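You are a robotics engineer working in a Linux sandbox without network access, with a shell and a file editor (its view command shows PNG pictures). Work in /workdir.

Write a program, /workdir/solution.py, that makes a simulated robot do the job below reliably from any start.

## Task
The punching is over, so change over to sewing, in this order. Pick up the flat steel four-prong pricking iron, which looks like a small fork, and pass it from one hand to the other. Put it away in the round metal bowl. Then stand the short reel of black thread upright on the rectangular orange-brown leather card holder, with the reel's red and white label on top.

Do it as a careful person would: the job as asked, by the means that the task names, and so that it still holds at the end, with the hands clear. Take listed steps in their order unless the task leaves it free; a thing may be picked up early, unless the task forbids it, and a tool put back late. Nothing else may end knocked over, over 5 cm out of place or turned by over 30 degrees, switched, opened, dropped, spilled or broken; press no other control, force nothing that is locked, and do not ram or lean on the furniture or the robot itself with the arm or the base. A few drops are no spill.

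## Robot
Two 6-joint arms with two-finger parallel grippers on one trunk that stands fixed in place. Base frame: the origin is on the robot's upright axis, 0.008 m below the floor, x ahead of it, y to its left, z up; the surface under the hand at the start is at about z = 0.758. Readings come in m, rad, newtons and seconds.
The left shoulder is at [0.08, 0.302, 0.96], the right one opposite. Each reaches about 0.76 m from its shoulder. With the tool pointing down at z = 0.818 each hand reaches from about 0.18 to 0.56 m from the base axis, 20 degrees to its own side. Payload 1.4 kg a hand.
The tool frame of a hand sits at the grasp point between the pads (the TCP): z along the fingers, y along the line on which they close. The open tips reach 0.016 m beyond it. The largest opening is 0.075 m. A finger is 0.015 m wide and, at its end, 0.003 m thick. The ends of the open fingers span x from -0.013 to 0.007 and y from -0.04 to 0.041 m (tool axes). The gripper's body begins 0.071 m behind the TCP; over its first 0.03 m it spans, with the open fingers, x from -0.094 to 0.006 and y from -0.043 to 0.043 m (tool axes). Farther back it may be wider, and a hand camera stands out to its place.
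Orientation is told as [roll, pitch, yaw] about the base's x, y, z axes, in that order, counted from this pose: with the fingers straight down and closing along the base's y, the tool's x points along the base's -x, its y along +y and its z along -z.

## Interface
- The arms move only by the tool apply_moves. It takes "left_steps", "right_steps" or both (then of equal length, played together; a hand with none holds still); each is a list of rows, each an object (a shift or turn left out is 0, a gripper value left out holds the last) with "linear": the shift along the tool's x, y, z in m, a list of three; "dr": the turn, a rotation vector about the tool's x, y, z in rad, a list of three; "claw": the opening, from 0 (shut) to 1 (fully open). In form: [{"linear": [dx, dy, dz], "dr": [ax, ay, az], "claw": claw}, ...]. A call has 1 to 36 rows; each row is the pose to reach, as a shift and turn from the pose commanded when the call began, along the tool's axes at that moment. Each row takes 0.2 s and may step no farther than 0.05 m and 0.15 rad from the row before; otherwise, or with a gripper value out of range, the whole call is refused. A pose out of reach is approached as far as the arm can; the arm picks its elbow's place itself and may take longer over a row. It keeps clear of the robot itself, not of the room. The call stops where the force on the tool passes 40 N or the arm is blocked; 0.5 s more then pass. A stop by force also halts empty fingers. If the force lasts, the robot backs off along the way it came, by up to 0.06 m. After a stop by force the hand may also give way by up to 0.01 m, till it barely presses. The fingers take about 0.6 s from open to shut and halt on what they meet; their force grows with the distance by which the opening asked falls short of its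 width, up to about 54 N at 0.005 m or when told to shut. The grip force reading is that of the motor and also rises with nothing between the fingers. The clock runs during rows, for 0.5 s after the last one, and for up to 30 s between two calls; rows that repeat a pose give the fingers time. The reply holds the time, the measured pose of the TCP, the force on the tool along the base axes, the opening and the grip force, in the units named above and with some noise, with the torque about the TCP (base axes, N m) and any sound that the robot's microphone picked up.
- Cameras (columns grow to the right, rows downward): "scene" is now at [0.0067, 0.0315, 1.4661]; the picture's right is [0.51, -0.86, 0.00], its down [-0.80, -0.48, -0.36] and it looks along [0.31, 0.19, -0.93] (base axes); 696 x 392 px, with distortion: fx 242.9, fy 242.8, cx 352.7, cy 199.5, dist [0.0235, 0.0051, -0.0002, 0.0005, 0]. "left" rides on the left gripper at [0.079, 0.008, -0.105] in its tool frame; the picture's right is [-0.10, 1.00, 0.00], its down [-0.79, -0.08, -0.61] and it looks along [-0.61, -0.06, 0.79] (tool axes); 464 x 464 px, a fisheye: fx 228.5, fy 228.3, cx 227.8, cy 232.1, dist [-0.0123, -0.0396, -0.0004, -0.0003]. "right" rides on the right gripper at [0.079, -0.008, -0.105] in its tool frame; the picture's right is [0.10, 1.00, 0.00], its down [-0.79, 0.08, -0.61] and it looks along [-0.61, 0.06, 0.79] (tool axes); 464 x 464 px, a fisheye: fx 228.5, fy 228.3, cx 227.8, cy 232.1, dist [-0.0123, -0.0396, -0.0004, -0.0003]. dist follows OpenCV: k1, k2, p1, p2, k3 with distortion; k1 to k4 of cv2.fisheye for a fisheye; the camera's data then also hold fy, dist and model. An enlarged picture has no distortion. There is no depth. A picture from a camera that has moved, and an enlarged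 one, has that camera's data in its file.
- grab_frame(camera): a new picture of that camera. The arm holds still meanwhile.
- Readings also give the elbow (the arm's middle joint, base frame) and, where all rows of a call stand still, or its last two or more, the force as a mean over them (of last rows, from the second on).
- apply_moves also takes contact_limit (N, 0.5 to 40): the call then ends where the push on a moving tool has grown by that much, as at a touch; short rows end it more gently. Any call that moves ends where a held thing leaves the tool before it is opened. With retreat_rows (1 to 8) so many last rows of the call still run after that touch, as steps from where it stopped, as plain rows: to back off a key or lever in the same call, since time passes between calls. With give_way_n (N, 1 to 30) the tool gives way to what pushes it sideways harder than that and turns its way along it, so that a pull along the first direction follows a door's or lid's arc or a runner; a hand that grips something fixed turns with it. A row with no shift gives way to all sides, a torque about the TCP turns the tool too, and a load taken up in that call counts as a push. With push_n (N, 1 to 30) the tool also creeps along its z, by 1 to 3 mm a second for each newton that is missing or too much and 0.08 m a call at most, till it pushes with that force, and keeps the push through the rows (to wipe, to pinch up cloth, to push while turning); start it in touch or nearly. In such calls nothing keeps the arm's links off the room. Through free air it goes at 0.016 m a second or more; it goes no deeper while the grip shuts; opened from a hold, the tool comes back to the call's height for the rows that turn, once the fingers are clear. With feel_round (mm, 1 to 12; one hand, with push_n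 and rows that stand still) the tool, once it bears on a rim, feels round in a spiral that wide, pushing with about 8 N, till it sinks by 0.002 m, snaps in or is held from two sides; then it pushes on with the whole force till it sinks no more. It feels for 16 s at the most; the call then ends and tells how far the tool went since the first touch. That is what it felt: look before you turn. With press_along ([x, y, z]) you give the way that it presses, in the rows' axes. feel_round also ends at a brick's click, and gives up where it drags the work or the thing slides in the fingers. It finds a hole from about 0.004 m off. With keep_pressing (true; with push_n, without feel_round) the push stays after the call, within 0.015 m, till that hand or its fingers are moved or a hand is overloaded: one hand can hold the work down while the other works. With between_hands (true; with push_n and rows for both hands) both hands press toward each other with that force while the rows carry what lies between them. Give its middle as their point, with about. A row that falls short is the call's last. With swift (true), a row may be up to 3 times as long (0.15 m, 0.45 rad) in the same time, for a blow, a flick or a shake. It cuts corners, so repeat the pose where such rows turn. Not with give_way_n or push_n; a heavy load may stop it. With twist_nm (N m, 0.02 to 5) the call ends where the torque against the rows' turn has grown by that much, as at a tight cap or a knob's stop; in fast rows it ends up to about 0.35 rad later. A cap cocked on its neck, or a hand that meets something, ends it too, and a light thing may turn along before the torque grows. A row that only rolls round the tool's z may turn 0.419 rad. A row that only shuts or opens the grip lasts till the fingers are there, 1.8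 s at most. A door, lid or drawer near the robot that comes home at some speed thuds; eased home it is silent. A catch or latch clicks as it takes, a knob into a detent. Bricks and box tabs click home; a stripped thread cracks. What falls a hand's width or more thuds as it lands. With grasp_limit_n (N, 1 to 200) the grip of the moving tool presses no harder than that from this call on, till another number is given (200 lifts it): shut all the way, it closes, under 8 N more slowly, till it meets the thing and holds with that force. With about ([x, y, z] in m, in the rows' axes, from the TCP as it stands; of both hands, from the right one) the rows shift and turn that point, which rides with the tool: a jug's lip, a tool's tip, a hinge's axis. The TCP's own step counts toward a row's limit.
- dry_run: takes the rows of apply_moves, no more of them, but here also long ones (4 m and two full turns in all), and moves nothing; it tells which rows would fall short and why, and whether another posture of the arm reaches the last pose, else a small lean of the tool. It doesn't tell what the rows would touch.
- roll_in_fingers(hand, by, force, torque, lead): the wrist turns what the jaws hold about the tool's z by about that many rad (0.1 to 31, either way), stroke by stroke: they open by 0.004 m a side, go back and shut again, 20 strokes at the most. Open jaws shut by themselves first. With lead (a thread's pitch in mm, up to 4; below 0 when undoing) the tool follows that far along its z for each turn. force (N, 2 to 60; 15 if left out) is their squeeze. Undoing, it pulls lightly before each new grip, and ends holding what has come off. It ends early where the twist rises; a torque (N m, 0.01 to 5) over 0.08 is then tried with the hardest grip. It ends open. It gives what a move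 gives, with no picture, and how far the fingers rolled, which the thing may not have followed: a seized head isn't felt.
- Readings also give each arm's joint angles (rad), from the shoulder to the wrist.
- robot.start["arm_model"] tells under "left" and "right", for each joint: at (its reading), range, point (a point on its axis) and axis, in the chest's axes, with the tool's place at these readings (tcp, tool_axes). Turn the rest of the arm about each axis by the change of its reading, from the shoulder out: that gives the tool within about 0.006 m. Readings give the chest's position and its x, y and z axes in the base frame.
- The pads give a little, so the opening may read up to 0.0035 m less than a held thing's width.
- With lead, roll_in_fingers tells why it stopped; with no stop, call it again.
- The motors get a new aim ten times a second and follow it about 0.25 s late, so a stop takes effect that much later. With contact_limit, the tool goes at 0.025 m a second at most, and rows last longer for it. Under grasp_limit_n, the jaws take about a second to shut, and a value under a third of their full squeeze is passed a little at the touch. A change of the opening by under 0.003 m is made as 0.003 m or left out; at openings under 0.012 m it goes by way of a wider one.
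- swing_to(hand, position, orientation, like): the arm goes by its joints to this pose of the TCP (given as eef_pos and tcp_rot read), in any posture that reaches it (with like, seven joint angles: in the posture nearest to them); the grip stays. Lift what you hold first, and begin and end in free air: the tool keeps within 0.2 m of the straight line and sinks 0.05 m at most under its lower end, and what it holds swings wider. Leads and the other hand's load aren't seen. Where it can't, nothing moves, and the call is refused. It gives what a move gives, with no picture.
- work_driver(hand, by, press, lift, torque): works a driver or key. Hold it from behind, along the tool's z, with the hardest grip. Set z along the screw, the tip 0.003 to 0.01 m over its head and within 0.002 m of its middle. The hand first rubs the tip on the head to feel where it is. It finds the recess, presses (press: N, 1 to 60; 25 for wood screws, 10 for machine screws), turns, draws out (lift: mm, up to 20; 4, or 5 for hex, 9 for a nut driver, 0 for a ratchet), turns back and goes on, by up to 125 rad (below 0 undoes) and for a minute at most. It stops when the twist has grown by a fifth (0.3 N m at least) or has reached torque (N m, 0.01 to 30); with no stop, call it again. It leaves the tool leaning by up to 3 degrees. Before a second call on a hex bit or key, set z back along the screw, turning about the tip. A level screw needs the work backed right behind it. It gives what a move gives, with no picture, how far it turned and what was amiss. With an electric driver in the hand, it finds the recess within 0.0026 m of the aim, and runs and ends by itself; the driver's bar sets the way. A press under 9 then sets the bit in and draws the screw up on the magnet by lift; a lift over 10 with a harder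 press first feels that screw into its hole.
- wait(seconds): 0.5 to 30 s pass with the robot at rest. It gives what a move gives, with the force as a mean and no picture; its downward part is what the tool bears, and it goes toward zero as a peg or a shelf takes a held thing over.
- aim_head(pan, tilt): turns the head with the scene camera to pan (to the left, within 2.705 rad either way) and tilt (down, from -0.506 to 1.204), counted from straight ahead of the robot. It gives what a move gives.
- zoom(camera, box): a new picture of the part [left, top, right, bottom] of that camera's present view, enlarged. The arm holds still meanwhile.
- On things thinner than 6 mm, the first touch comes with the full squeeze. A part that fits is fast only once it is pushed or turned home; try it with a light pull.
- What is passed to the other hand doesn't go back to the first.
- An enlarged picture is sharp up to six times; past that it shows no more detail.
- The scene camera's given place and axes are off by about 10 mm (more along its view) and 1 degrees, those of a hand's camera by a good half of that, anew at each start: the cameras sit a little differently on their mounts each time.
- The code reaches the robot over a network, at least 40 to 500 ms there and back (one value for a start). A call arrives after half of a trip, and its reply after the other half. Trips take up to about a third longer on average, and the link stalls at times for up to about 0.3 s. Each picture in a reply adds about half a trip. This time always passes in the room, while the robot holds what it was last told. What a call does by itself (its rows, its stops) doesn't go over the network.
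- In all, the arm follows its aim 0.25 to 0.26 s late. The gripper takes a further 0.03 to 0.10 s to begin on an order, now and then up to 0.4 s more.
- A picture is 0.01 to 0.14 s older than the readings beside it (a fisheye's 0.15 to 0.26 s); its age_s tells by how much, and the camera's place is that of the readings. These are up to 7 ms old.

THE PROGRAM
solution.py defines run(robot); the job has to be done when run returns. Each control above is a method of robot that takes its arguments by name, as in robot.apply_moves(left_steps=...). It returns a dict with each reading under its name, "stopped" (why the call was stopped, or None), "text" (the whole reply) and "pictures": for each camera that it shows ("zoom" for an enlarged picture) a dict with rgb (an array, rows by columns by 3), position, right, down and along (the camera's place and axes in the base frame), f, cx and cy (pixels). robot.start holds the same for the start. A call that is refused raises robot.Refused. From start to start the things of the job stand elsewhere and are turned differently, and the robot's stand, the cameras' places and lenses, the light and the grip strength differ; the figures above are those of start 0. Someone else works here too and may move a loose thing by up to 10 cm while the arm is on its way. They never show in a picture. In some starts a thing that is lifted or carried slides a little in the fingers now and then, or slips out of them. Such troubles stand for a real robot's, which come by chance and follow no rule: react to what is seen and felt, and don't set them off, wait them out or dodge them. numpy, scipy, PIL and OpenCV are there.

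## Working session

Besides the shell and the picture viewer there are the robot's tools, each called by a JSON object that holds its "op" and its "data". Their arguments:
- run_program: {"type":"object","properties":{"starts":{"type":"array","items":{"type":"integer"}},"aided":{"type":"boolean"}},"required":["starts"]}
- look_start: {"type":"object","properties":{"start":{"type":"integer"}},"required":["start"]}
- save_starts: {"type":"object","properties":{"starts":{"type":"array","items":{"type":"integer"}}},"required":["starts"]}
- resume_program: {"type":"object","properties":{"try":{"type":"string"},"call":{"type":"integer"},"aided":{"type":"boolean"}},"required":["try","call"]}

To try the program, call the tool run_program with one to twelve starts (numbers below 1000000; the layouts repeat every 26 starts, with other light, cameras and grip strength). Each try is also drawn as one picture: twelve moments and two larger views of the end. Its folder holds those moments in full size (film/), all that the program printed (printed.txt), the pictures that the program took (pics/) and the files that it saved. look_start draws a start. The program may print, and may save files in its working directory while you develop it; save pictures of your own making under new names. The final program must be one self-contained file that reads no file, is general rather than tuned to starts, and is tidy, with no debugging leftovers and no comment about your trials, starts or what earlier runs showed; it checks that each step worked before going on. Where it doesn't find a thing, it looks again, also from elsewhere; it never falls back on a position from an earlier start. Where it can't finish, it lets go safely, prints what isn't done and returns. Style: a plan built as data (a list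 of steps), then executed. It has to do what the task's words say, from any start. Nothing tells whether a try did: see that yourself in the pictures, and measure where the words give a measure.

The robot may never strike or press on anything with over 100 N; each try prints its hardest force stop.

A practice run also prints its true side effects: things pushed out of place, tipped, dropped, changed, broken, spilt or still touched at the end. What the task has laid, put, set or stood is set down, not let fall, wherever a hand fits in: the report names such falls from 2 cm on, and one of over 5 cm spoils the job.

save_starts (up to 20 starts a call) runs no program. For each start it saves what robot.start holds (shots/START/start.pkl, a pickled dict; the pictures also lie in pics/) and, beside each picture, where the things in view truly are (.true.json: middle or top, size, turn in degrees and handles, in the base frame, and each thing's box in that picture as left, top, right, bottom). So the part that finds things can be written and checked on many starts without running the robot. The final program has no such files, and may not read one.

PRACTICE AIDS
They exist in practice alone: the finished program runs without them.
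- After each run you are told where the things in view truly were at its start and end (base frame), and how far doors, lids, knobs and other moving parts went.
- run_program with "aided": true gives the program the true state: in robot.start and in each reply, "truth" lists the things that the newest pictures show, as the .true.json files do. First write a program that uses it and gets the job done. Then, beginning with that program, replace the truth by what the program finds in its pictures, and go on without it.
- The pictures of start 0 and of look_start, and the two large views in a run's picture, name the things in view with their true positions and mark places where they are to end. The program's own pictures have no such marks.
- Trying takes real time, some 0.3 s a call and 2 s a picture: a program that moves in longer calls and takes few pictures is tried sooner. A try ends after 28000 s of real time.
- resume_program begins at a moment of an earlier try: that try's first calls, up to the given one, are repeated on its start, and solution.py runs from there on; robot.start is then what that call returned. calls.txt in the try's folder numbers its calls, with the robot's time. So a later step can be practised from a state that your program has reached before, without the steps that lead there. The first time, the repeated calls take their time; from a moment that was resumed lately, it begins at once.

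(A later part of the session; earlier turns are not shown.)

{"op": "run_program", "data": {"starts": [12,14,17,13,15,16,18,19,20,21,22,24], "aided": true}}

```text
start 12: the program ran to its end; ended at 170 s after 98 calls; force stops 0; side effects: none; picture: runs/011_start12/film.png
truly, at the start (base frame, m): four-prong pricking iron middle [0.407, -0.074, 0.743], turned -134.0 degrees; metal bowl top [0.375, 0.174, 0.742], turned 162.0 degrees; thread reel middle [0.266, 0.125, 0.756], turned 166.0 degrees; leather card holder middle [0.604, 0.001, 0.742], turned -94.0 degrees; metal bowl middle [0.375, 0.174, 0.761], turned 162.0 degrees
truly, at the end (base frame, m): four-prong pricking iron middle [0.357, 0.177, 0.768], turned 163.0 degrees; metal bowl top [0.375, 0.174, 0.742], turned 163.0 degrees; thread reel middle [0.61, 0.004, 0.758], turned 140.0 degrees; leather card holder middle [0.603, 0.001, 0.742], turned -94.0 degrees; metal bowl middle [0.375, 0.174, 0.761], turned 163.0 degrees

start 14: the program ran to its end; ended at 298 s after 184 calls; force stops 0; side effects: none; picture: runs/011_start14/film.png
truly, at the start (base frame, m): four-prong pricking iron middle [0.452, -0.146, 0.742], turned 21.0 degrees; metal bowl top [0.509, 0.039, 0.741], turned 121.0 degrees; thread reel middle [0.372, -0.061, 0.755], turned 42.0 degrees; leather card holder middle [0.652, 0.03, 0.741], turned 159.0 degrees; metal bowl middle [0.509, 0.039, 0.761], turned 121.0 degrees
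truly, at the end (base frame, m): four-prong pricking iron middle [0.323, 0.062, 0.742], turned 53.0 degrees; metal bowl top [0.509, 0.039, 0.741], turned 121.0 degrees; thread reel middle [0.372, -0.061, 0.755], turned 42.0 degrees; leather card holder middle [0.652, 0.03, 0.741], turned 159.0 degrees
Trying to pick up the pricking iron: the move was stopped (stopped in row 9 (right hand): the held thing left the tool; the commanded pose is now the measured one).
Trying to pass the iron to the other hand: the move was stopped (stopped in row 16 (right hand): the held thing left the tool; the commanded pose is now the measured one).
Trying to pass the iron to the other hand: the hands have brushed each other.
Trying to pass the iron to the other hand: the hands have brushed each other.
Trying to pass the iron to the other hand: the left hand does not get its fingers round the iron.
Trying to pass the iron to the other hand: something holds the left hand back.
Not done: find the things; pick up the pricking iron; pass the iron to the other hand; put the iron in the bowl; see the iron lie in the bowl; pick up the reel; stand the reel on the card holder; clear the hands and see the reel stand.

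start 17: the program ran to its end; ended at 209 s after 110 calls; force stops 0; side effects: none; picture: runs/011_start17/film.png
truly, at the start (base frame, m): four-prong pricking iron middle [0.408, -0.188, 0.746], turned -47.0 degrees; metal bowl top [0.419, 0.157, 0.745], turned -176.0 degrees; thread reel middle [0.522, 0.106, 0.758], turned -173.0 degrees; leather card holder middle [0.569, -0.021, 0.745], turned 167.0 degrees; metal bowl middle [0.419, 0.157, 0.764], turned -176.0 degrees
truly, at the end (base frame, m): four-prong pricking iron middle [0.404, 0.162, 0.773], turned -21.0 degrees; metal bowl top [0.419, 0.157, 0.745], turned -176.0 degrees; thread reel middle [0.557, -0.009, 0.761], turned 178.0 degrees; leather card holder middle [0.569, -0.021, 0.745], turned 167.0 degrees; metal bowl middle [0.419, 0.157, 0.764], turned -176.0 degrees

start 13: the program ran to its end; ended at 207 s after 106 calls; force stops 0; side effects: none; picture: runs/011_start13/film.png
truly, at the start (base frame, m): four-prong pricking iron middle [0.332, -0.129, 0.749], turned 73.0 degrees; metal bowl top [0.339, 0.165, 0.748], turned 155.0 degrees; thread reel middle [0.429, 0.004, 0.762], turned 12.0 degrees; leather card holder middle [0.494, -0.2, 0.748], turned -176.0 degrees; metal bowl middle [0.339, 0.165, 0.768], turned 155.0 degrees
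truly, at the end (base frame, m): four-prong pricking iron middle [0.325, 0.172, 0.777], turned -26.0 degrees; metal bowl top [0.34, 0.165, 0.748], turned 155.0 degrees; thread reel middle [0.496, -0.203, 0.765], turned -15.0 degrees; leather card holder middle [0.493, -0.2, 0.748], turned -176.0 degrees; metal bowl middle [0.34, 0.165, 0.768], turned 155.0 degrees

start 15: the program ran to its end; ended at 190 s after 104 calls; force stops 0; side effects: none; picture: runs/011_start15/film.png
truly, at the start (base frame, m): four-prong pricking iron middle [0.414, -0.176, 0.755], turned 5.0 degrees; metal bowl top [0.511, 0.037, 0.754], turned -131.0 degrees; thread reel middle [0.566, -0.109, 0.768], turned 42.0 degrees; leather card holder middle [0.588, -0.23, 0.754], turned 8.0 degrees; metal bowl middle [0.511, 0.037, 0.774], turned -131.0 degrees
truly, at the end (base frame, m): four-prong pricking iron middle [0.497, 0.045, 0.783], turned -27.0 degrees; metal bowl top [0.511, 0.037, 0.754], turned -131.0 degrees; thread reel middle [0.593, -0.231, 0.771], turned 28.0 degrees; leather card holder middle [0.588, -0.23, 0.754], turned 8.0 degrees

start 16: the program ran to its end; ended at 166 s after 99 calls; force stops 0; side effects: none; picture: runs/011_start16/film.png
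truly, at the start (base frame, m): four-prong pricking iron middle [0.398, -0.237, 0.746], turned -54.0 degrees; metal bowl top [0.443, 0.23, 0.745], turned -26.0 degrees; thread reel middle [0.383, -0.042, 0.759], turned 138.0 degrees; leather card holder middle [0.548, -0.012, 0.745], turned 39.0 degrees; metal bowl middle [0.443, 0.23, 0.765], turned -26.0 degrees
truly, at the end (base frame, m): four-prong pricking iron middle [0.426, 0.235, 0.771], turned -8.0 degrees; metal bowl top [0.443, 0.23, 0.745], turned -26.0 degrees; thread reel middle [0.551, -0.008, 0.762], turned 130.0 degrees; leather card holder middle [0.548, -0.012, 0.745], turned 39.0 degrees; metal bowl middle [0.443, 0.23, 0.765], turned -26.0 degrees; double-sided tape roll middle [0.653, 0.476, 0.752], turned -88.0 degrees

start 18: the program ran to its end; ended at 170 s after 110 calls; force stops 0; side effects: none; picture: runs/011_start18/film.png
truly, at the start (base frame, m): four-prong pricking iron middle [0.301, -0.049, 0.752], turned 95.0 degrees; metal bowl top [0.46, 0.252, 0.751], turned -3.0 degrees; thread reel middle [0.467, 0.063, 0.765], turned 63.0 degrees; leather card holder middle [0.545, -0.077, 0.751], turned -75.0 degrees; metal bowl middle [0.46, 0.252, 0.771], turned -3.0 degrees
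truly, at the end (base frame, m): four-prong pricking iron middle [0.444, 0.255, 0.78], turned -7.0 degrees; metal bowl top [0.46, 0.252, 0.751], turned -3.0 degrees; thread reel middle [0.547, -0.077, 0.768], turned 46.0 degrees; leather card holder middle [0.545, -0.077, 0.751], turned -75.0 degrees; metal bowl middle [0.46, 0.252, 0.771], turned -3.0 degrees

start 19: the program ran to its end; ended at 199 s after 111 calls; force stops 0; side effects: none; picture: runs/011_start19/film.png
truly, at the start (base frame, m): four-prong pricking iron middle [0.535, -0.286, 0.751], turned -140.0 degrees; metal bowl top [0.506, 0.181, 0.75], turned -27.0 degrees; thread reel middle [0.354, 0.046, 0.763], turned 107.0 degrees; leather card holder middle [0.62, -0.067, 0.75], turned -112.0 degrees; metal bowl middle [0.506, 0.181, 0.769], turned -27.0 degrees
truly, at the end (base frame, m): four-prong pricking iron middle [0.487, 0.185, 0.779], turned 171.0 degrees; metal bowl top [0.508, 0.18, 0.75], turned -27.0 degrees; thread reel middle [0.624, -0.065, 0.766], turned 80.0 degrees; leather card holder middle [0.62, -0.067, 0.75], turned -112.0 degrees; metal bowl middle [0.508, 0.18, 0.769], turned -27.0 degrees

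start 20: the program ran to its end; ended at 165 s after 104 calls; force stops 0; side effects: none; picture: runs/011_start20/film.png
truly, at the start (base frame, m): four-prong pricking iron middle [0.532, -0.171, 0.76], turned -72.0 degrees; metal bowl top [0.376, 0.228, 0.759], turned -139.0 degrees; thread reel middle [0.358, -0.126, 0.773], turned 21.0 degrees; leather card holder middle [0.578, -0.056, 0.759], turned 31.0 degrees; metal bowl middle [0.376, 0.228, 0.778], turned -139.0 degrees
truly, at the end (base frame, m): four-prong pricking iron middle [0.36, 0.235, 0.785], turned -14.0 degrees; metal bowl top [0.377, 0.227, 0.759], turned -139.0 degrees; thread reel middle [0.584, -0.055, 0.775], turned 16.0 degrees; leather card holder middle [0.578, -0.056, 0.759], turned 31.0 degrees; metal bowl middle [0.377, 0.227, 0.778], turned -139.0 degrees; double-sided tape roll middle [0.642, 0.466, 0.766], turned -86.0 degrees

start 21: the program ran to its end; ended at 165 s after 99 calls; force stops 0; side effects: none; picture: runs/011_start21/film.png
truly, at the start (base frame, m): four-prong pricking iron middle [0.463, -0.267, 0.761], turned -107.0 degrees; metal bowl top [0.387, 0.213, 0.76], turned -117.0 degrees; thread reel middle [0.39, 0.1, 0.774], turned 72.0 degrees; leather card holder middle [0.468, -0.02, 0.76], turned -157.0 degrees; metal bowl middle [0.387, 0.213, 0.779], turned -117.0 degrees
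truly, at the end (base frame, m): four-prong pricking iron middle [0.372, 0.217, 0.789], turned -15.0 degrees; metal bowl top [0.387, 0.213, 0.76], turned -117.0 degrees; thread reel middle [0.465, -0.023, 0.776], turned 99.0 degrees; leather card holder middle [0.468, -0.02, 0.76], turned -157.0 degrees; metal bowl middle [0.387, 0.213, 0.779], turned -117.0 degrees

start 22: the program ran to its end; ended at 190 s after 110 calls; force stops 0; side effects: none; picture: runs/011_start22/film.png
truly, at the start (base frame, m): four-prong pricking iron middle [0.429, -0.237, 0.747], turned -160.0 degrees; metal bowl top [0.446, 0.106, 0.746], turned 97.0 degrees; thread reel middle [0.419, -0.127, 0.76], turned -48.0 degrees; leather card holder middle [0.654, -0.093, 0.746], turned -41.0 degrees; metal bowl middle [0.446, 0.106, 0.765], turned 97.0 degrees
truly, at the end (base frame, m): four-prong pricking iron middle [0.428, 0.118, 0.774], turned 155.0 degrees; metal bowl top [0.443, 0.11, 0.746], turned 100.0 degrees; thread reel middle [0.656, -0.097, 0.762], turned -62.0 degrees; leather card holder middle [0.653, -0.094, 0.746], turned -41.0 degrees; metal bowl middle [0.443, 0.11, 0.765], turned 100.0 degrees

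start 24: the program ran to its end; ended at 186 s after 104 calls; force stops 0; side effects: none; picture: runs/011_start24/film.png
truly, at the start (base frame, m): four-prong pricking iron middle [0.252, -0.225, 0.745], turned -98.0 degrees; metal bowl top [0.437, 0.085, 0.744], turned -95.0 degrees; thread reel middle [0.273, -0.061, 0.758], turned 84.0 degrees; leather card holder middle [0.443, -0.058, 0.744], turned 77.0 degrees; metal bowl middle [0.437, 0.085, 0.764], turned -95.0 degrees
truly, at the end (base frame, m): four-prong pricking iron middle [0.423, 0.092, 0.773], turned -30.0 degrees; metal bowl top [0.437, 0.084, 0.744], turned -95.0 degrees; thread reel middle [0.442, -0.057, 0.761], turned 91.0 degrees; leather card holder middle [0.443, -0.058, 0.744], turned 77.0 degrees; metal bowl middle [0.437, 0.084, 0.764], turned -95.0 degrees
```

```bash
cd /workdir && wc -l src/*.py dev/*.py && cat src/a_core.py
```

```text
  247 src/a_core.py
  342 src/b_see.py
  548 src/c_job.py
   36 dev/base0.py
   11 dev/crop.py
   40 dev/e1.py
   17 dev/e2.py
   71 dev/e3.py
   22 dev/e4.py
   25 dev/feas.py
   34 dev/fing.py
   34 dev/geo_try.py
   26 dev/lib.py
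   17 dev/mont.py
   19 dev/show.py
   86 dev/spy.py
   10 dev/summ.py
   14 dev/tile.py
   16 dev/x.py
 1615 total
"""Change over from punching to sewing.

One hand picks up the pricking iron and passes it to the other, which lays it in the bowl; then the reel
is stood on the card holder, label up. The head's camera finds the things, the hands' cameras guide each
approach, and the table and the holder are met by touch. PLAN, at the end, lists the steps.
"""
import itertools
from collections import Counter, namedtuple

import cv2
import numpy as np
from numpy.lib.stride_tricks import sliding_window_view
from scipy.optimize import least_squares
from scipy.spatial import ConvexHull
from scipy.spatial.transform import Rotation

# ---------------------------------------------------------------- the robot (metres, tool axes)

HANDS = ("left", "right")
OTHER = {"left": "right", "right": "left"}
SIDE = {"left": 1.0, "right": -1.0}
UP = np.array([0.0, 0.0, 1.0])
JAW_LINE = np.array([0.0, 1.0, 0.0])
POINTING_DOWN = np.diag([-1.0, 1.0, -1.0])
FULL_OPENING = 0.075
FINGER_FRONT, FINGER_END = 0.0065, 0.016
NOMINAL_TABLE = 0.755

Pose = namedtuple("Pose", "p R")


class Setback(Exception):
    """A step did not work."""


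class OutOfReach(Setback):
    """The chosen hand cannot get to its goal."""


def unit(v):
    return v / np.linalg.norm(v, axis=-1, keepdims=True)


def wrap(angle):
    return (angle + np.pi) % (2 * np.pi) - np.pi


def heading(yaw):
    return np.array([np.cos(yaw), np.sin(yaw), 0.0])


def turn(axis, angle):
    return Rotation.from_euler(axis, angle).as_matrix()


def attitude(yaw, lean=0.0, roll=0.0):
    """Tool axes for a hand that faces along yaw, with its fingers leaning that way."""
    return turn("xyz", [roll, -lean, yaw]) @ POINTING_DOWN


def placing(local, target, R):
    """The pose with axes R that brings a point of the tool's frame to a target."""
    return Pose(target - R @ local, R)


def carried(pose, local):
    """Where points of the tool's frame are at a pose."""
    return pose.p + local @ pose.R.T


def swing(start, goal):
    return Rotation.from_matrix(start.R.T @ goal.R).magnitude()


def raised(pose, height):
    return Pose(pose.p + height * UP, pose.R)


class View:
    """A picture with the camera's model; shift corrects the camera's place, in its own axes."""

    def __init__(self, picture, shift=(0.0, 0.0, 0.0)):
        self.rgb = picture["rgb"]
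        self.axes = np.column_stack([picture["right"], picture["down"], picture["along"]])
        self.origin = np.asarray(picture["position"]) + self.axes @ np.asarray(shift)
        self.focal = np.array([picture["f"], picture.get("fy", picture["f"])])
        self.middle = np.array([picture["cx"], picture["cy"]])
        self.fisheye = picture.get("model") == "fisheye"
        self.dist = np.asarray(picture.get("dist", np.zeros(5)), float)
        self.clear = np.ones(self.rgb.shape[:2], np.uint8)

    def project(self, points):
        local = (np.asarray(points) - self.origin) @ self.axes
        if self.fisheye:
            off = np.maximum(np.linalg.norm(local[..., :2], axis=-1, keepdims=True), 1e-9)
            angle = np.minimum(np.arctan2(off, local[..., 2:]), 1.45)
            flat = local[..., :2] / off * angle * np.polyval([*self.dist[::-1], 1.0], angle ** 2)
        else:
            flat = np.clip(local[..., :2] / np.maximum(local[..., 2:], 1e-4), -4.0, 4.0)
            square = (flat ** 2).sum(axis=-1, keepdims=True)
            flat = flat * (1 + self.dist[0] * square + self.dist[1] * square ** 2)
        return flat * self.focal + self.middle

    def rays(self, pixels):
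        flat = ((np.asarray(pixels, float) - self.middle) / self.focal).reshape(-1, 1, 2)
        undistort = cv2.fisheye.undistortPoints if self.fisheye else cv2.undistortPoints
        flat = undistort(flat, np.eye(3), self.dist).reshape(-1, 2)
        return unit(np.column_stack([flat, np.ones(len(flat))])) @ self.axes.T


class Linkage:
    """Closed-form reach of one arm, with the lengths and limits of the robot's arm model."""

    def __init__(self, start, hand):
        model = start["arm_model"][hand]
        points = np.array(model["point"]) + start["chest position"]
        tool = Pose(np.array(model["tcp"]) + start["chest position"], np.array(model["tool_axes"]).T)
        self.base = np.array([*points[0, :2], points[1, 2]])
        self.offset = np.linalg.norm(points[1] - self.base)
        self.upper = np.linalg.norm(points[3] - points[1])
        self.fore = np.linalg.norm(points[4] - points[3])
        self.neck = (points[5] - points[4]) @ tool.R[:, 2]
        self.wrist = tool.R.T @ (points[4] - tool.p) + self.neck * UP
        self.limits = np.array(model["range"])[[1, 3, 4, 5, 6]]
        self.zero = np.zeros(5)
        bends = np.array(model["at"])[[1, 3, 4]] - self.solve(tool)[0][:3]
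        self.zero = np.concatenate([bends, self.limits[3:].mean(axis=1)])

    def bearing(self, point):
        return np.arctan2(point[1] - self.base[1], point[0] - self.base[0])

    def solve(self, pose):
        """Angles of the joints after the first, and the distance from shoulder to wrist."""
        wrist = pose.p + pose.R @ self.wrist
        x, z = (turn("z", -self.bearing(wrist)) @ pose.R).T[[0, 2]]
        pitch, sway = np.arctan2(z[0], -z[2]), np.arcsin(np.clip(z[1], -1, 1))
        roll = np.arccos(np.clip(-x[0] * np.cos(pitch) - x[2] * np.sin(pitch), -1, 1))
        out = np.linalg.norm((wrist - self.base)[:2]) - self.offset - self.neck * np.sin(pitch)
        high = wrist[2] - self.base[2] + self.neck * np.cos(pitch)
        span, slope = np.hypot(out, high), np.arctan2(high, out)
        excess = self.upper ** 2 - self.fore ** 2
        upper = slope + np.arccos(np.clip((span ** 2 + excess) / (2 * self.upper * span), -1, 1))
        fore = slope - np.arccos(np.clip((span ** 2 - excess) / (2 * self.fore * span), -1, 1))
        return np.array([-upper, upper - fore, fore - pitch, sway, roll]) + self.zero, span

    def slack(self, pose):
        """How far the arm stays from its limits at a pose (rad); below zero it cannot get there."""
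        angles, span = self.solve(pose)
        joints = np.minimum(angles - self.limits[:, 0], self.limits[:, 1] - angles).min()
        return min(joints, 12.0 * (self.upper + self.fore - span))


class Rig:
    """The robot: readings, moves by measured pose, and pictures."""

    def __init__(self, robot):
        self.robot = robot
        self.reading = robot.start
        self.arms = {hand: Linkage(robot.start, hand) for hand in HANDS}
        self.camera_shift = {name: np.zeros(3) for name in (*HANDS, "scene")}

    def pose(self, hand):
        return Pose(np.array(self.reading[hand + "_eef_pos"]),
                    turn("xyz", self.reading[hand + "_tcp_rot"]) @ POINTING_DOWN)

    def opening(self, hand):
        return self.reading[hand + "_width"]

    def play(self, rows, **options):
        self.reading = self.robot.apply_moves(**{hand + "_steps": r for hand, r in rows.items()}, **options)
        if self.reading["stopped"]:
            raise Setback(f"the move was stopped ({self.reading['stopped']})")

    def way(self, hand, start, goal, shares):
        """Poses on the straight way between two; the hand turns through facing away from its arm."""
        ends = []
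        for pose in (start, goal):
            angles = Rotation.from_matrix(pose.R @ POINTING_DOWN).as_euler("xyz")
            ahead = self.arms[hand].bearing(pose.p)
            ends.append(np.array([*pose.p, angles[0], angles[1], ahead + wrap(angles[2] - ahead)]))
        between = ends[0] + np.outer(shares, ends[1] - ends[0])
        return [Pose(row[:3], turn("xyz", row[3:]) @ POINTING_DOWN) for row in between]

    def move(self, goals, pace=1.0):
        """One smooth move of one or both hands."""
        count = 1
        for hand, goal in goals.items():
            probe = self.way(hand, self.pose(hand), goal, np.linspace(0, 1, 11))
            size = max(np.linalg.norm(goal.p - probe[0].p), 2.8 * max(map(swing, probe, probe[1:])))
            count = max(count, int(np.ceil(max(size / 0.024, np.sqrt(size / 0.0015)) / pace)))
        shares = (1 - np.cos(np.pi * np.arange(count + 1) / count)) / 2
        ways = {hand: self.way(hand, self.pose(hand), goal, shares) for hand, goal in goals.items()}
        for first in range(0, count, 30):
            self.play({hand: [{"linear": (way[first].R.T @ (pose.p - way[first].p)).tolist(),
                               "dr": Rotation.from_matrix(way[first].R.T @ pose.R).as_rotvec().tolist()}
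                              for pose in way[first + 1:first + 31]] for hand, way in ways.items()})

    def reach(self, goals, within=0.003, pace=1.0, tries=5):
        """Move, then make up what the soft joints left undone."""
        for _ in range(tries):
            self.move(goals, pace)
            goals = {hand: goal for hand, goal in goals.items()
                     if np.linalg.norm(goal.p - self.pose(hand).p) > within}
            if not goals:
                break

    def grip(self, hand, opening, **options):
        self.play({hand: [{"claw": min(opening / FULL_OPENING, 1.0)}] * 3}, **options)
        return self.opening(hand)

    def approach(self, hand, goal, along=-UP, within=0.002):
        """Close in from one side only: friction in the joints spoils any small move back."""
        asked = self.pose(hand).p
        for _ in range(8):
            missing = goal.p - self.pose(hand).p
            ahead = missing @ along
            if ahead < within and np.linalg.norm(missing - ahead * along) < within:
                break
            if (asked - self.pose(hand).p) @ along > 0.03:
                raise Setback(f"something holds the {hand} hand back")
            short = 0.25 * ahead if ahead > 6 * within else min(ahead, 0.0)
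            asked = asked + missing - short * along
            self.move({hand: Pose(goal.p - short * along, goal.R)}, pace=0.7)

    def lower_to_touch(self, hand, lowest):
        """Sink with a light push until the hand rests on something. Tells whether it does."""
        resting = 0
        while resting < 2:
            before = self.pose(hand)
            if before.p[2] < lowest:
                return False
            self.play({hand: [{}] * 6}, push_n=2.0, press_along=(before.R.T @ -UP).tolist())
            resting = resting + 1 if before.p[2] - self.pose(hand).p[2] < 0.001 else 0
        return True

    def settle(self):
        self.reading = self.robot.wait(seconds=1.0)

    def aim_head(self, pan, tilt):
        self.reading = self.robot.aim_head(pan=pan, tilt=tilt)

    def picture(self, camera):
        return View(self.robot.grab_frame(camera=camera)["pictures"][camera], self.camera_shift[camera])

    def enlarged(self, camera, box):
        reply = self.robot.zoom(camera=camera, box=[int(round(edge)) for edge in box])
        return View(reply["pictures"]["zoom"], self.camera_shift[camera])
```

```bash
cd /workdir && cat src/b_see.py
```

```text
# ---------------------------------------------------------------- seeing the things

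IRON_LENGTH, IRON_THICKNESS = 0.105, 0.0045
IRON_OUTLINE = ([0.0, 0.074, 0.083, IRON_LENGTH], [0.008, 0.0075, 0.014, 0.014])  # width along it, from the butt
IRON_PROFILE = ([0.0, 0.087, 0.096, IRON_LENGTH], [IRON_THICKNESS, IRON_THICKNESS, 0.002, 0.001])  # and thickness
BOWL_RADIUS, BOWL_HEIGHT = 0.0568, 0.041
REEL_RADIUS, REEL_HEIGHT, LABEL_RADIUS = 0.017, 0.030, 0.0165
HOLDER_HALF, HOLDER_HEIGHT = np.array([0.0525, 0.038]), 0.003

# point: the middle of the thing's top. axis: the iron's way from butt to prongs, the holder's long side.
Sighting = namedtuple("Sighting", "point axis score")


def hand_parts(opening):
    """Points on the two fingers, the gripper's body and its camera, in the tool's frame."""
    parts = [np.array([[x, side * (opening / 2 + y), FINGER_END - back]
                       for back in np.linspace(0.0, 0.08, 9)
                       for x in (FINGER_FRONT, -0.003 - back)
                       for y in (0.0, 0.003 + 0.35 * back)]) for side in (-1, 1)]
    body = itertools.product(np.linspace(-0.094, 0.006, 5), np.linspace(-0.05, 0.05, 5), (-0.066, -0.1, -0.15))
    camera = itertools.product((0.06, 0.079, 0.098), (-0.024, 0.0, 0.024), (-0.086, -0.105, -0.124))
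    return parts + [np.array(list(body)), np.array(list(camera))]


def silhouette(view, points, margin=0.0):
    """The pixels that a convex body covers in a view; the margin is an angle."""
    hull = cv2.convexHull(np.round(view.project(points)).astype(np.int32))
    mask = cv2.fillConvexPoly(np.zeros_like(view.clear), hull, 1)
    return cv2.polylines(mask, [hull], True, 1, max(1, int(2 * margin * view.focal[0]))) > 0


class Chart:
    """A view redrawn square-on to a plane, so that what lies in the plane has its true shape and size."""

    def __init__(self, view, centre, half, step, axes=np.eye(3)):
        self.view, self.step, self.axes = view, step, axes
        half = np.broadcast_to(half, 2)
        self.corner = centre - axes[:, :2] @ half
        cells = np.stack(np.meshgrid(*(np.arange(int(2 * h / step)) for h in half)), axis=-1)
        pixels = view.project(self.world(cells)).astype(np.float32)
        self.rgb = cv2.remap(view.rgb, pixels, None, cv2.INTER_LINEAR,
                             borderMode=cv2.BORDER_REPLICATE).astype(np.float32)
        self.clear = cv2.remap(view.clear, pixels, None, cv2.INTER_NEAREST)

    def world(self, cells):
        return self.corner + (np.asarray(cells) * self.step) @ self.axes[:, :2].T

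    def disc(self, width):
        return cv2.getStructuringElement(cv2.MORPH_ELLIPSE, (int(width / self.step) | 1,) * 2)

    def in_sight(self, cells):
        """Which of these cells lie well away from all that is hidden."""
        inner = cv2.erode(self.clear, np.ones((5, 5), np.uint8), borderValue=0)
        return sample(inner, cells) > 0.5

    def outlines(self, strength, levels, smallest):
        """Outlines of the patches in which strength passes each level."""
        for level in levels:
            mask = (strength > level).astype(np.uint8) & self.clear
            for outline in cv2.findContours(mask, cv2.RETR_EXTERNAL, cv2.CHAIN_APPROX_NONE)[0]:
                if len(outline) > 8 and max(cv2.boundingRect(outline)[2:]) * self.step > smallest:
                    yield outline[:, 0].astype(np.float32)


def sample(image, cells):
    cells = np.asarray(cells, np.float32)
    values = cv2.remap(image.astype(np.float32), cells.reshape(-1, cells.shape[-2], 2), None, cv2.INTER_LINEAR,
                       borderMode=cv2.BORDER_REPLICATE)
    return values.reshape(cells.shape[:-1] + image.shape[2:])


def blurred(image, sigma):
    return cv2.GaussianBlur(image, (0, 0), sigma)


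def bell(deviation, spread):
    return np.exp(-0.5 * (deviation / spread) ** 2) / spread


def extent(outline):
    """Middle, long direction, length and width of the tightest box round an outline."""
    middle, (a, b), angle = cv2.minAreaRect(outline)
    return np.array(middle), heading(np.radians(angle if a > b else angle + 90))[:2], max(a, b) + 1, min(a, b) + 1


def falling_edges(chart, strength, cells, outward, span):
    """Near each cell, where strength falls most steeply along its outward direction: places and drops."""
    offsets = np.arange(-span / chart.step, span / chart.step, 0.25)
    lines = cells[:, None] + offsets[None, :, None] * outward[:, None]
    drops = sample(strength, lines - outward[:, None]) - sample(strength, lines + outward[:, None])
    best = np.abs(offsets - offsets[drops.argmax(axis=1), None]) < 3
    weights = best * np.maximum(drops - 0.5 * drops.max(axis=1, keepdims=True), 1e-9)
    return cells + outward * ((weights @ offsets) / weights.sum(axis=1))[:, None], drops.max(axis=1)


def fit_shape(chart, edge, outside, middle, yaw=0.0):
    """Place a nearly level shape of known size so that its edge is seen at these cells.

    outside gives the distance of points beyond the shape's edge. The score is the share of cells that agree.
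    """
    eye = chart.view.origin
    rays = unit(chart.world(edge) - eye)
    guess = chart.world(middle)

    def farther(x):
        return np.linalg.norm(x[:3] - eye) / np.linalg.norm(guess - eye)

    def misses(x):
        axes = turn("zyx", x[3:])
        hits = eye + rays * (((x[:3] - eye) @ axes[:, 2]) / (rays @ axes[:, 2]))[:, None]
        return outside((hits - x[:3]) @ axes[:, :2]) / farther(x)

    def residuals(x):
        softened = 0.0015 * np.arcsinh(misses(x) / 0.0015)
        return np.concatenate([softened / (0.00015 * np.sqrt(len(rays))), x[4:] / 0.06, [(x[2] - guess[2]) / 0.02]])

    x = least_squares(residuals, [*guess, yaw, 0.0, 0.0], x_scale=[0.01] * 3 + [0.1] * 3).x
    return Sighting(x[:3], heading(x[3]), np.mean(np.abs(misses(x)) < 0.002) * (0.72 < farther(x) < 1.35))


def ring(count):
    angles = np.linspace(0, 2 * np.pi, count, endpoint=False)
    return np.column_stack([np.cos(angles), np.sin(angles)])


def best_of(sightings, least):
    return max((s for s in sightings if s.score >= least), key=lambda s: s.score, default=None)


def steel_bars(chart):
    """Thin, pale, straight patches: their two end cells, and the picture of how they stand out."""
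    pale = blurred(chart.rgb.min(axis=2), 0.6)
    relief = cv2.morphologyEx(pale, cv2.MORPH_TOPHAT, chart.disc(0.021))
    for outline in chart.outlines(relief, (14, 22, 34, 50, 75, 110), 0.02):
        middle, _, length, width = extent(outline)
        if width * chart.step < 0.026 and length > 3 * width:
            along = cv2.fitLine(outline, cv2.DIST_L2, 0, 0.01, 0.01)[:2, 0]
            middle = outline.mean(axis=0)
            places = (outline - middle) @ along
            yield middle + np.outer([places.min() - 0.5, places.max() + 0.5], along), relief


def iron_likeness(chart, relief, butt, prongs):
    """Correlation of the picture with the iron's outline laid between two cells."""
    along, across = np.meshgrid(np.arange(-0.012, IRON_LENGTH + 0.012, 0.001), np.arange(-0.014, 0.0145, 0.001))
    way = (prongs - butt) / IRON_LENGTH
    cells = butt + along[..., None] * way + across[..., None] * np.array([-way[1], way[0]])
    inside = np.clip((np.interp(along, *IRON_OUTLINE, left=-1, right=-1) / 2 - np.abs(across)) / 0.001 + 0.5, 0, 1)
    inside *= np.where(along > IRON_LENGTH - 0.009, 0.65, 1.0)
    seen = sample(chart.clear, cells) > 0.5
    if seen.mean() < 0.35:
        return 0.0
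    return np.corrcoef(blurred(inside, 0.8)[seen], np.sqrt(sample(relief, cells)[seen] + 10))[0, 1]


def find_iron(view, near, half, axes=np.eye(3), by_size=True):
    """The iron, lying in a plane through near; by_size takes its distance from its length, if both ends show."""
    chart = Chart(view, near, half, 0.001, axes)
    sightings = []
    for ends, relief in steel_bars(chart):
        along = unit(ends[1] - ends[0])
        scale = IRON_LENGTH / (np.linalg.norm(ends[1] - ends[0]) * chart.step)
        shown = chart.in_sight(ends)
        if not shown.any() or not 0.8 < scale < (1.25 if shown.all() else 2.6):
            continue
        if not shown.all():
            whole = along * IRON_LENGTH / chart.step
            ends = np.array([ends[0], ends[0] + whole] if shown[0] else [ends[1] - whole, ends[1]])
        point = chart.world(ends.mean(axis=0))
        if shown.all() and by_size:
            point = view.origin + scale * (point - view.origin)
        for butt, prongs in (ends, ends[::-1]):
            sightings.append(Sighting(point, unit(chart.world(prongs) - chart.world(butt)),
                                      iron_likeness(chart, relief, butt, prongs) - 0.06 * (not shown.all())))
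    return best_of(sightings, 0.75)


def find_held_iron(view, corners, within):
    """Match the free part of a held iron, given as cross-sections from its end inward, with the picture.

    Gives the shift across the line of sight from where its middle is believed to be to where it is seen.
    """
    middle = corners.mean(axis=(0, 1))
    sight = unit(middle - view.origin)
    across = unit(np.cross(sight, corners[-1].mean(axis=0) - middle))
    axes = np.column_stack([np.cross(across, sight), across, sight])
    local = (corners - view.origin) @ axes
    flat = local[..., :2] / local[..., 2:] * np.linalg.norm(middle - view.origin)
    step, low = 0.0005, flat.min(axis=(0, 1)) - [0.008, 0.005]
    shape = np.zeros(((np.array([flat[-1, :, 0].min(), -low[1]]) - low) / step).astype(int)[::-1], np.float32)
    for pair in zip(flat, flat[1:]):
        cv2.fillConvexPoly(shape, cv2.convexHull(np.round((np.vstack(pair) - low) / step).astype(np.int32)), 1.0)
    sightings = []
    for angle in np.arange(-0.4, 0.41, 0.04):
        chart = Chart(view, middle, within - low, step, axes @ turn("z", angle))
        relief = cv2.morphologyEx(blurred(chart.rgb.min(axis=2), 1.0), cv2.MORPH_TOPHAT, chart.disc(0.018))
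        match = cv2.matchTemplate(np.sqrt(relief + 10), blurred(shape, 1.5), cv2.TM_CCOEFF_NORMED)
        _, score, _, place = cv2.minMaxLoc(match)
        sightings.append(Sighting(chart.world(place - low / step) - middle, chart.axes[:, 0], score))
    return best_of(sightings, 0.7)


def find_fingers(before, after, fingers, iron, plane):
    """How far, within a plane, two fingers that have come into view are from their believed points.

    The first finger passes in front of the iron, which is given as cross-sections, the second behind it.
    """
    earlier, later = (np.log(blurred(view.rgb.mean(axis=2), 1.0) + 10) for view in (before, after))
    change = later - earlier - np.median((later - earlier)[after.clear > 0])
    on_iron = np.any([silhouette(after, np.vstack(pair)) for pair in zip(iron, iron[1:])], axis=0)
    pads = np.mean([finger[0] for finger in fingers], axis=0) - [0.008, 0.012] @ plane
    window = silhouette(after, pads + 0.04 * ring(16) @ plane) & (after.clear > 0)
    grey = np.median(later[silhouette(after, fingers[0]) & (after.clear > 0)])
    as_finger = bell(later - grey, 0.25)
    as_background = 0.5 * bell(change, 0.06) + 0.5 * bell(change + 0.15, 0.15) + 0.02  # unchanged, or shaded
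    evidence = window * np.clip(np.log(as_finger / as_background + 1e-6), -3, 3)

    def fit(shift):
        near, far = (silhouette(after, finger + shift) for finger in fingers)
        return evidence[near | far & ~on_iron].sum() - 1e6 * shift @ shift

    best = np.zeros(3)
    for steps in (np.arange(-0.024, 0.025, 0.003), np.arange(-0.003, 0.0031, 0.001)):
        best = max(best + np.array(list(itertools.product(steps, steps))) @ plane, key=fit)
    return best


def find_bowl(view, near, half):
    """The bowl's rim: a grey disc that is lighter than the table round it."""
    chart = Chart(view, near, half, 0.002)
    light = np.log(blurred(chart.rgb.min(axis=2), 0.8) + 12)
    slope = np.stack(np.gradient(light)[::-1], axis=-1)
    slope *= chart.clear[..., None] / (np.linalg.norm(slope, axis=-1, keepdims=True) + 0.04)
    grid = np.stack(np.meshgrid(*[np.arange(-40.0, 41.0)] * 2), axis=-1)
    distance = np.maximum(np.linalg.norm(grid, axis=-1), 1.0)
    radii = BOWL_RADIUS / chart.step * np.linspace(0.84, 1.16, 9)
    votes = []
    for radius in radii:
        band = np.exp(-0.5 * (distance - radius) ** 2)
        votes.append(sum(cv2.filter2D(slope[..., k], -1, -grid[..., k] / distance * band / band.sum(),
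                                      borderType=cv2.BORDER_CONSTANT) for k in (0, 1)))
    peak, size = np.max(votes, axis=0), radii[np.argmax(votes, axis=0)]
    sightings, outward = [], ring(120)
    for row, column in np.argwhere((peak > 0.2) & (peak == cv2.dilate(peak, np.ones((21, 21))))):
        close = Chart(view, chart.world([column, row]), 0.085, 0.0007)
        middle, radius = np.full(2, 0.085 / close.step), size[row, column] * chart.step / close.step
        inner, outer = (np.median(sample(close.rgb, middle + k * radius * outward), axis=0) for k in (0.8, 1.15))
        if inner.min() < 0.6 * inner.max() or inner.mean() < 1.1 * outer.mean():
            continue
        light = np.log(blurred(close.rgb.min(axis=2), 1.0) + 40)
        edge, _ = falling_edges(close, light, middle + radius * outward, outward, 0.006)
        edge = edge[close.in_sight(edge)]
        if len(edge) > 60:
            fit = fit_shape(close, edge, lambda p: np.linalg.norm(p, axis=1) - BOWL_RADIUS, middle)
            sightings.append(fit._replace(score=fit.score * peak[row, column] * len(outward) / len(edge)))
    return best_of(sightings, 0.25)


def bar_in_bowl(view, rim):
    """How much the brightest straight bar inside the bowl stands out from both its sides."""
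    chart = Chart(view, rim, BOWL_RADIUS, 0.001)
    light, middle = np.log(blurred(chart.rgb.mean(axis=2), 0.8) + 10), BOWL_RADIUS / chart.step
    grid = np.stack(np.meshgrid(*[np.arange(-50.0, 51.0)] * 2), axis=-1)
    ridges = []
    for angle in np.arange(0.0, np.pi, 0.08):
        cells = middle + grid @ turn("z", angle)[:2, :2]
        usable = (np.linalg.norm(grid, axis=-1) < 52) & (sample(chart.clear, cells) > 0.5)
        turned = np.where(usable, sample(light, cells), np.nan)
        ridge = np.nan_to_num(turned[7:-7] - np.maximum(turned[:-14], turned[14:]))
        ridges.append(np.quantile(sliding_window_view(ridge, 41, axis=1)[:, ::4], 0.25, axis=-1).max())
    return max(ridges)


def redness(rgb):
    red, green, blue = np.moveaxis(rgb, -1, 0)
    return (red - green - 1.5 * np.maximum(green - blue, 0)) / (red + 40)


def find_reel(view, near, half):
    """The label on top of the reel: a red ring with a white middle."""
    chart = Chart(view, near, half, 0.0004 if np.max(half) < 0.08 else 0.001)
    red = blurred(redness(chart.rgb), 0.0006 / chart.step)
    sightings, outward = [], ring(72)
    for outline in chart.outlines(red, (0.15, 0.25, 0.38), 0.022):
        middle, _, length, width = extent(outline)
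        if not (0.024 < width * chart.step and length * chart.step < 0.047):
            continue
        radius = (length + width) / 4
        core, band = (middle + k * radius * outward for k in (0.45, 0.85))
        whiter = np.median(sample(chart.rgb[..., 1], core)) / (np.median(sample(chart.rgb[..., 1], band)) + 1)
        edge, drops = falling_edges(chart, red, middle + radius * outward, outward, 0.004)
        edge = edge[chart.in_sight(edge) & (drops > 0.3 * np.median(drops))]
        if whiter > 1.12 and len(edge) > 36:
            sightings.append(fit_shape(chart, edge, lambda p: np.linalg.norm(p, axis=1) - LABEL_RADIUS, middle))
    return best_of(sightings, 0.8)


def find_holder(view, near, half):
    """The card holder: an orange-brown rectangle, of which a part may be hidden."""
    chart = Chart(view, near, half, 0.001)
    red, green, blue = np.moveaxis(blurred(chart.rgb, 1.0), -1, 0)
    orange = np.minimum(red - green, 2.5 * (green - blue)) / (red + 30)
    orange = cv2.morphologyEx(orange, cv2.MORPH_CLOSE, chart.disc(0.005))
    orange = cv2.morphologyEx(orange, cv2.MORPH_OPEN, chart.disc(0.011))
    sightings = []
    for outline in chart.outlines(orange, (0.16, 0.24, 0.32), 0.05):
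        middle, along, length, width = extent(outline)
        covered = cv2.contourArea(outline) * chart.step ** 2 / (4 * HOLDER_HALF.prod())
        if not 0.3 < covered < 1.7 or width * chart.step < 0.035 or length * chart.step > 0.17:
            continue
        sides = ConvexHull(outline).equations
        outermost = (outline @ sides[:, :2].T + sides[:, 2]).max(axis=1) * chart.step > -0.004
        edge = outline[chart.in_sight(outline) & outermost][::3]
        if len(edge) < 40:
            continue
        for quarter in (0.0, np.pi / 2):
            sightings.append(fit_shape(chart, edge, lambda p: (np.abs(p) - HOLDER_HALF).max(axis=1), middle,
                                       np.arctan2(along[1], along[0]) + quarter))
    return best_of(sightings, 0.6)


def find_camera_shift(view, pose, opening):
    """How far a hand's camera sits from its told place, from its fingertips seen against something light."""
    grey = blurred(view.rgb.max(axis=2), 1.0)
    dark = (grey < cv2.threshold(grey, 0, 255, cv2.THRESH_OTSU)[0]).astype(np.uint8)
    count, labels, stats, _ = cv2.connectedComponentsWithStats(cv2.morphologyEx(dark, cv2.MORPH_OPEN, np.ones((4, 4))))
    rising = [k for k in range(1, count) if (labels[-1] == k).any()]
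    fingers = sorted(sorted(rising, key=lambda k: -stats[k, cv2.CC_STAT_AREA])[:2],
                     key=lambda k: stats[k, cv2.CC_STAT_LEFT])
    if len(fingers) < 2:
        return None
    across, targets = [], []
    for finger, side in zip(fingers, (-1, 1)):
        rows, columns = np.nonzero(labels == finger)
        ray = view.rays([columns[rows <= rows.min() + 2].mean() - 1, rows.min() - 1.5])[0]
        tip = pose.p + pose.R @ [FINGER_FRONT - 0.0005, side * (opening / 2 + 0.0004), FINGER_END - 0.0003]
        across.append(np.eye(3) - np.outer(ray, ray))
        targets.append(across[-1] @ (tip - view.origin))
    shift, misfit = np.linalg.lstsq(np.vstack(across), np.concatenate(targets), rcond=None)[:2]
    return view.axes.T @ shift if np.linalg.norm(shift) < 0.025 and misfit.sum() < 0.002 ** 2 else None
```

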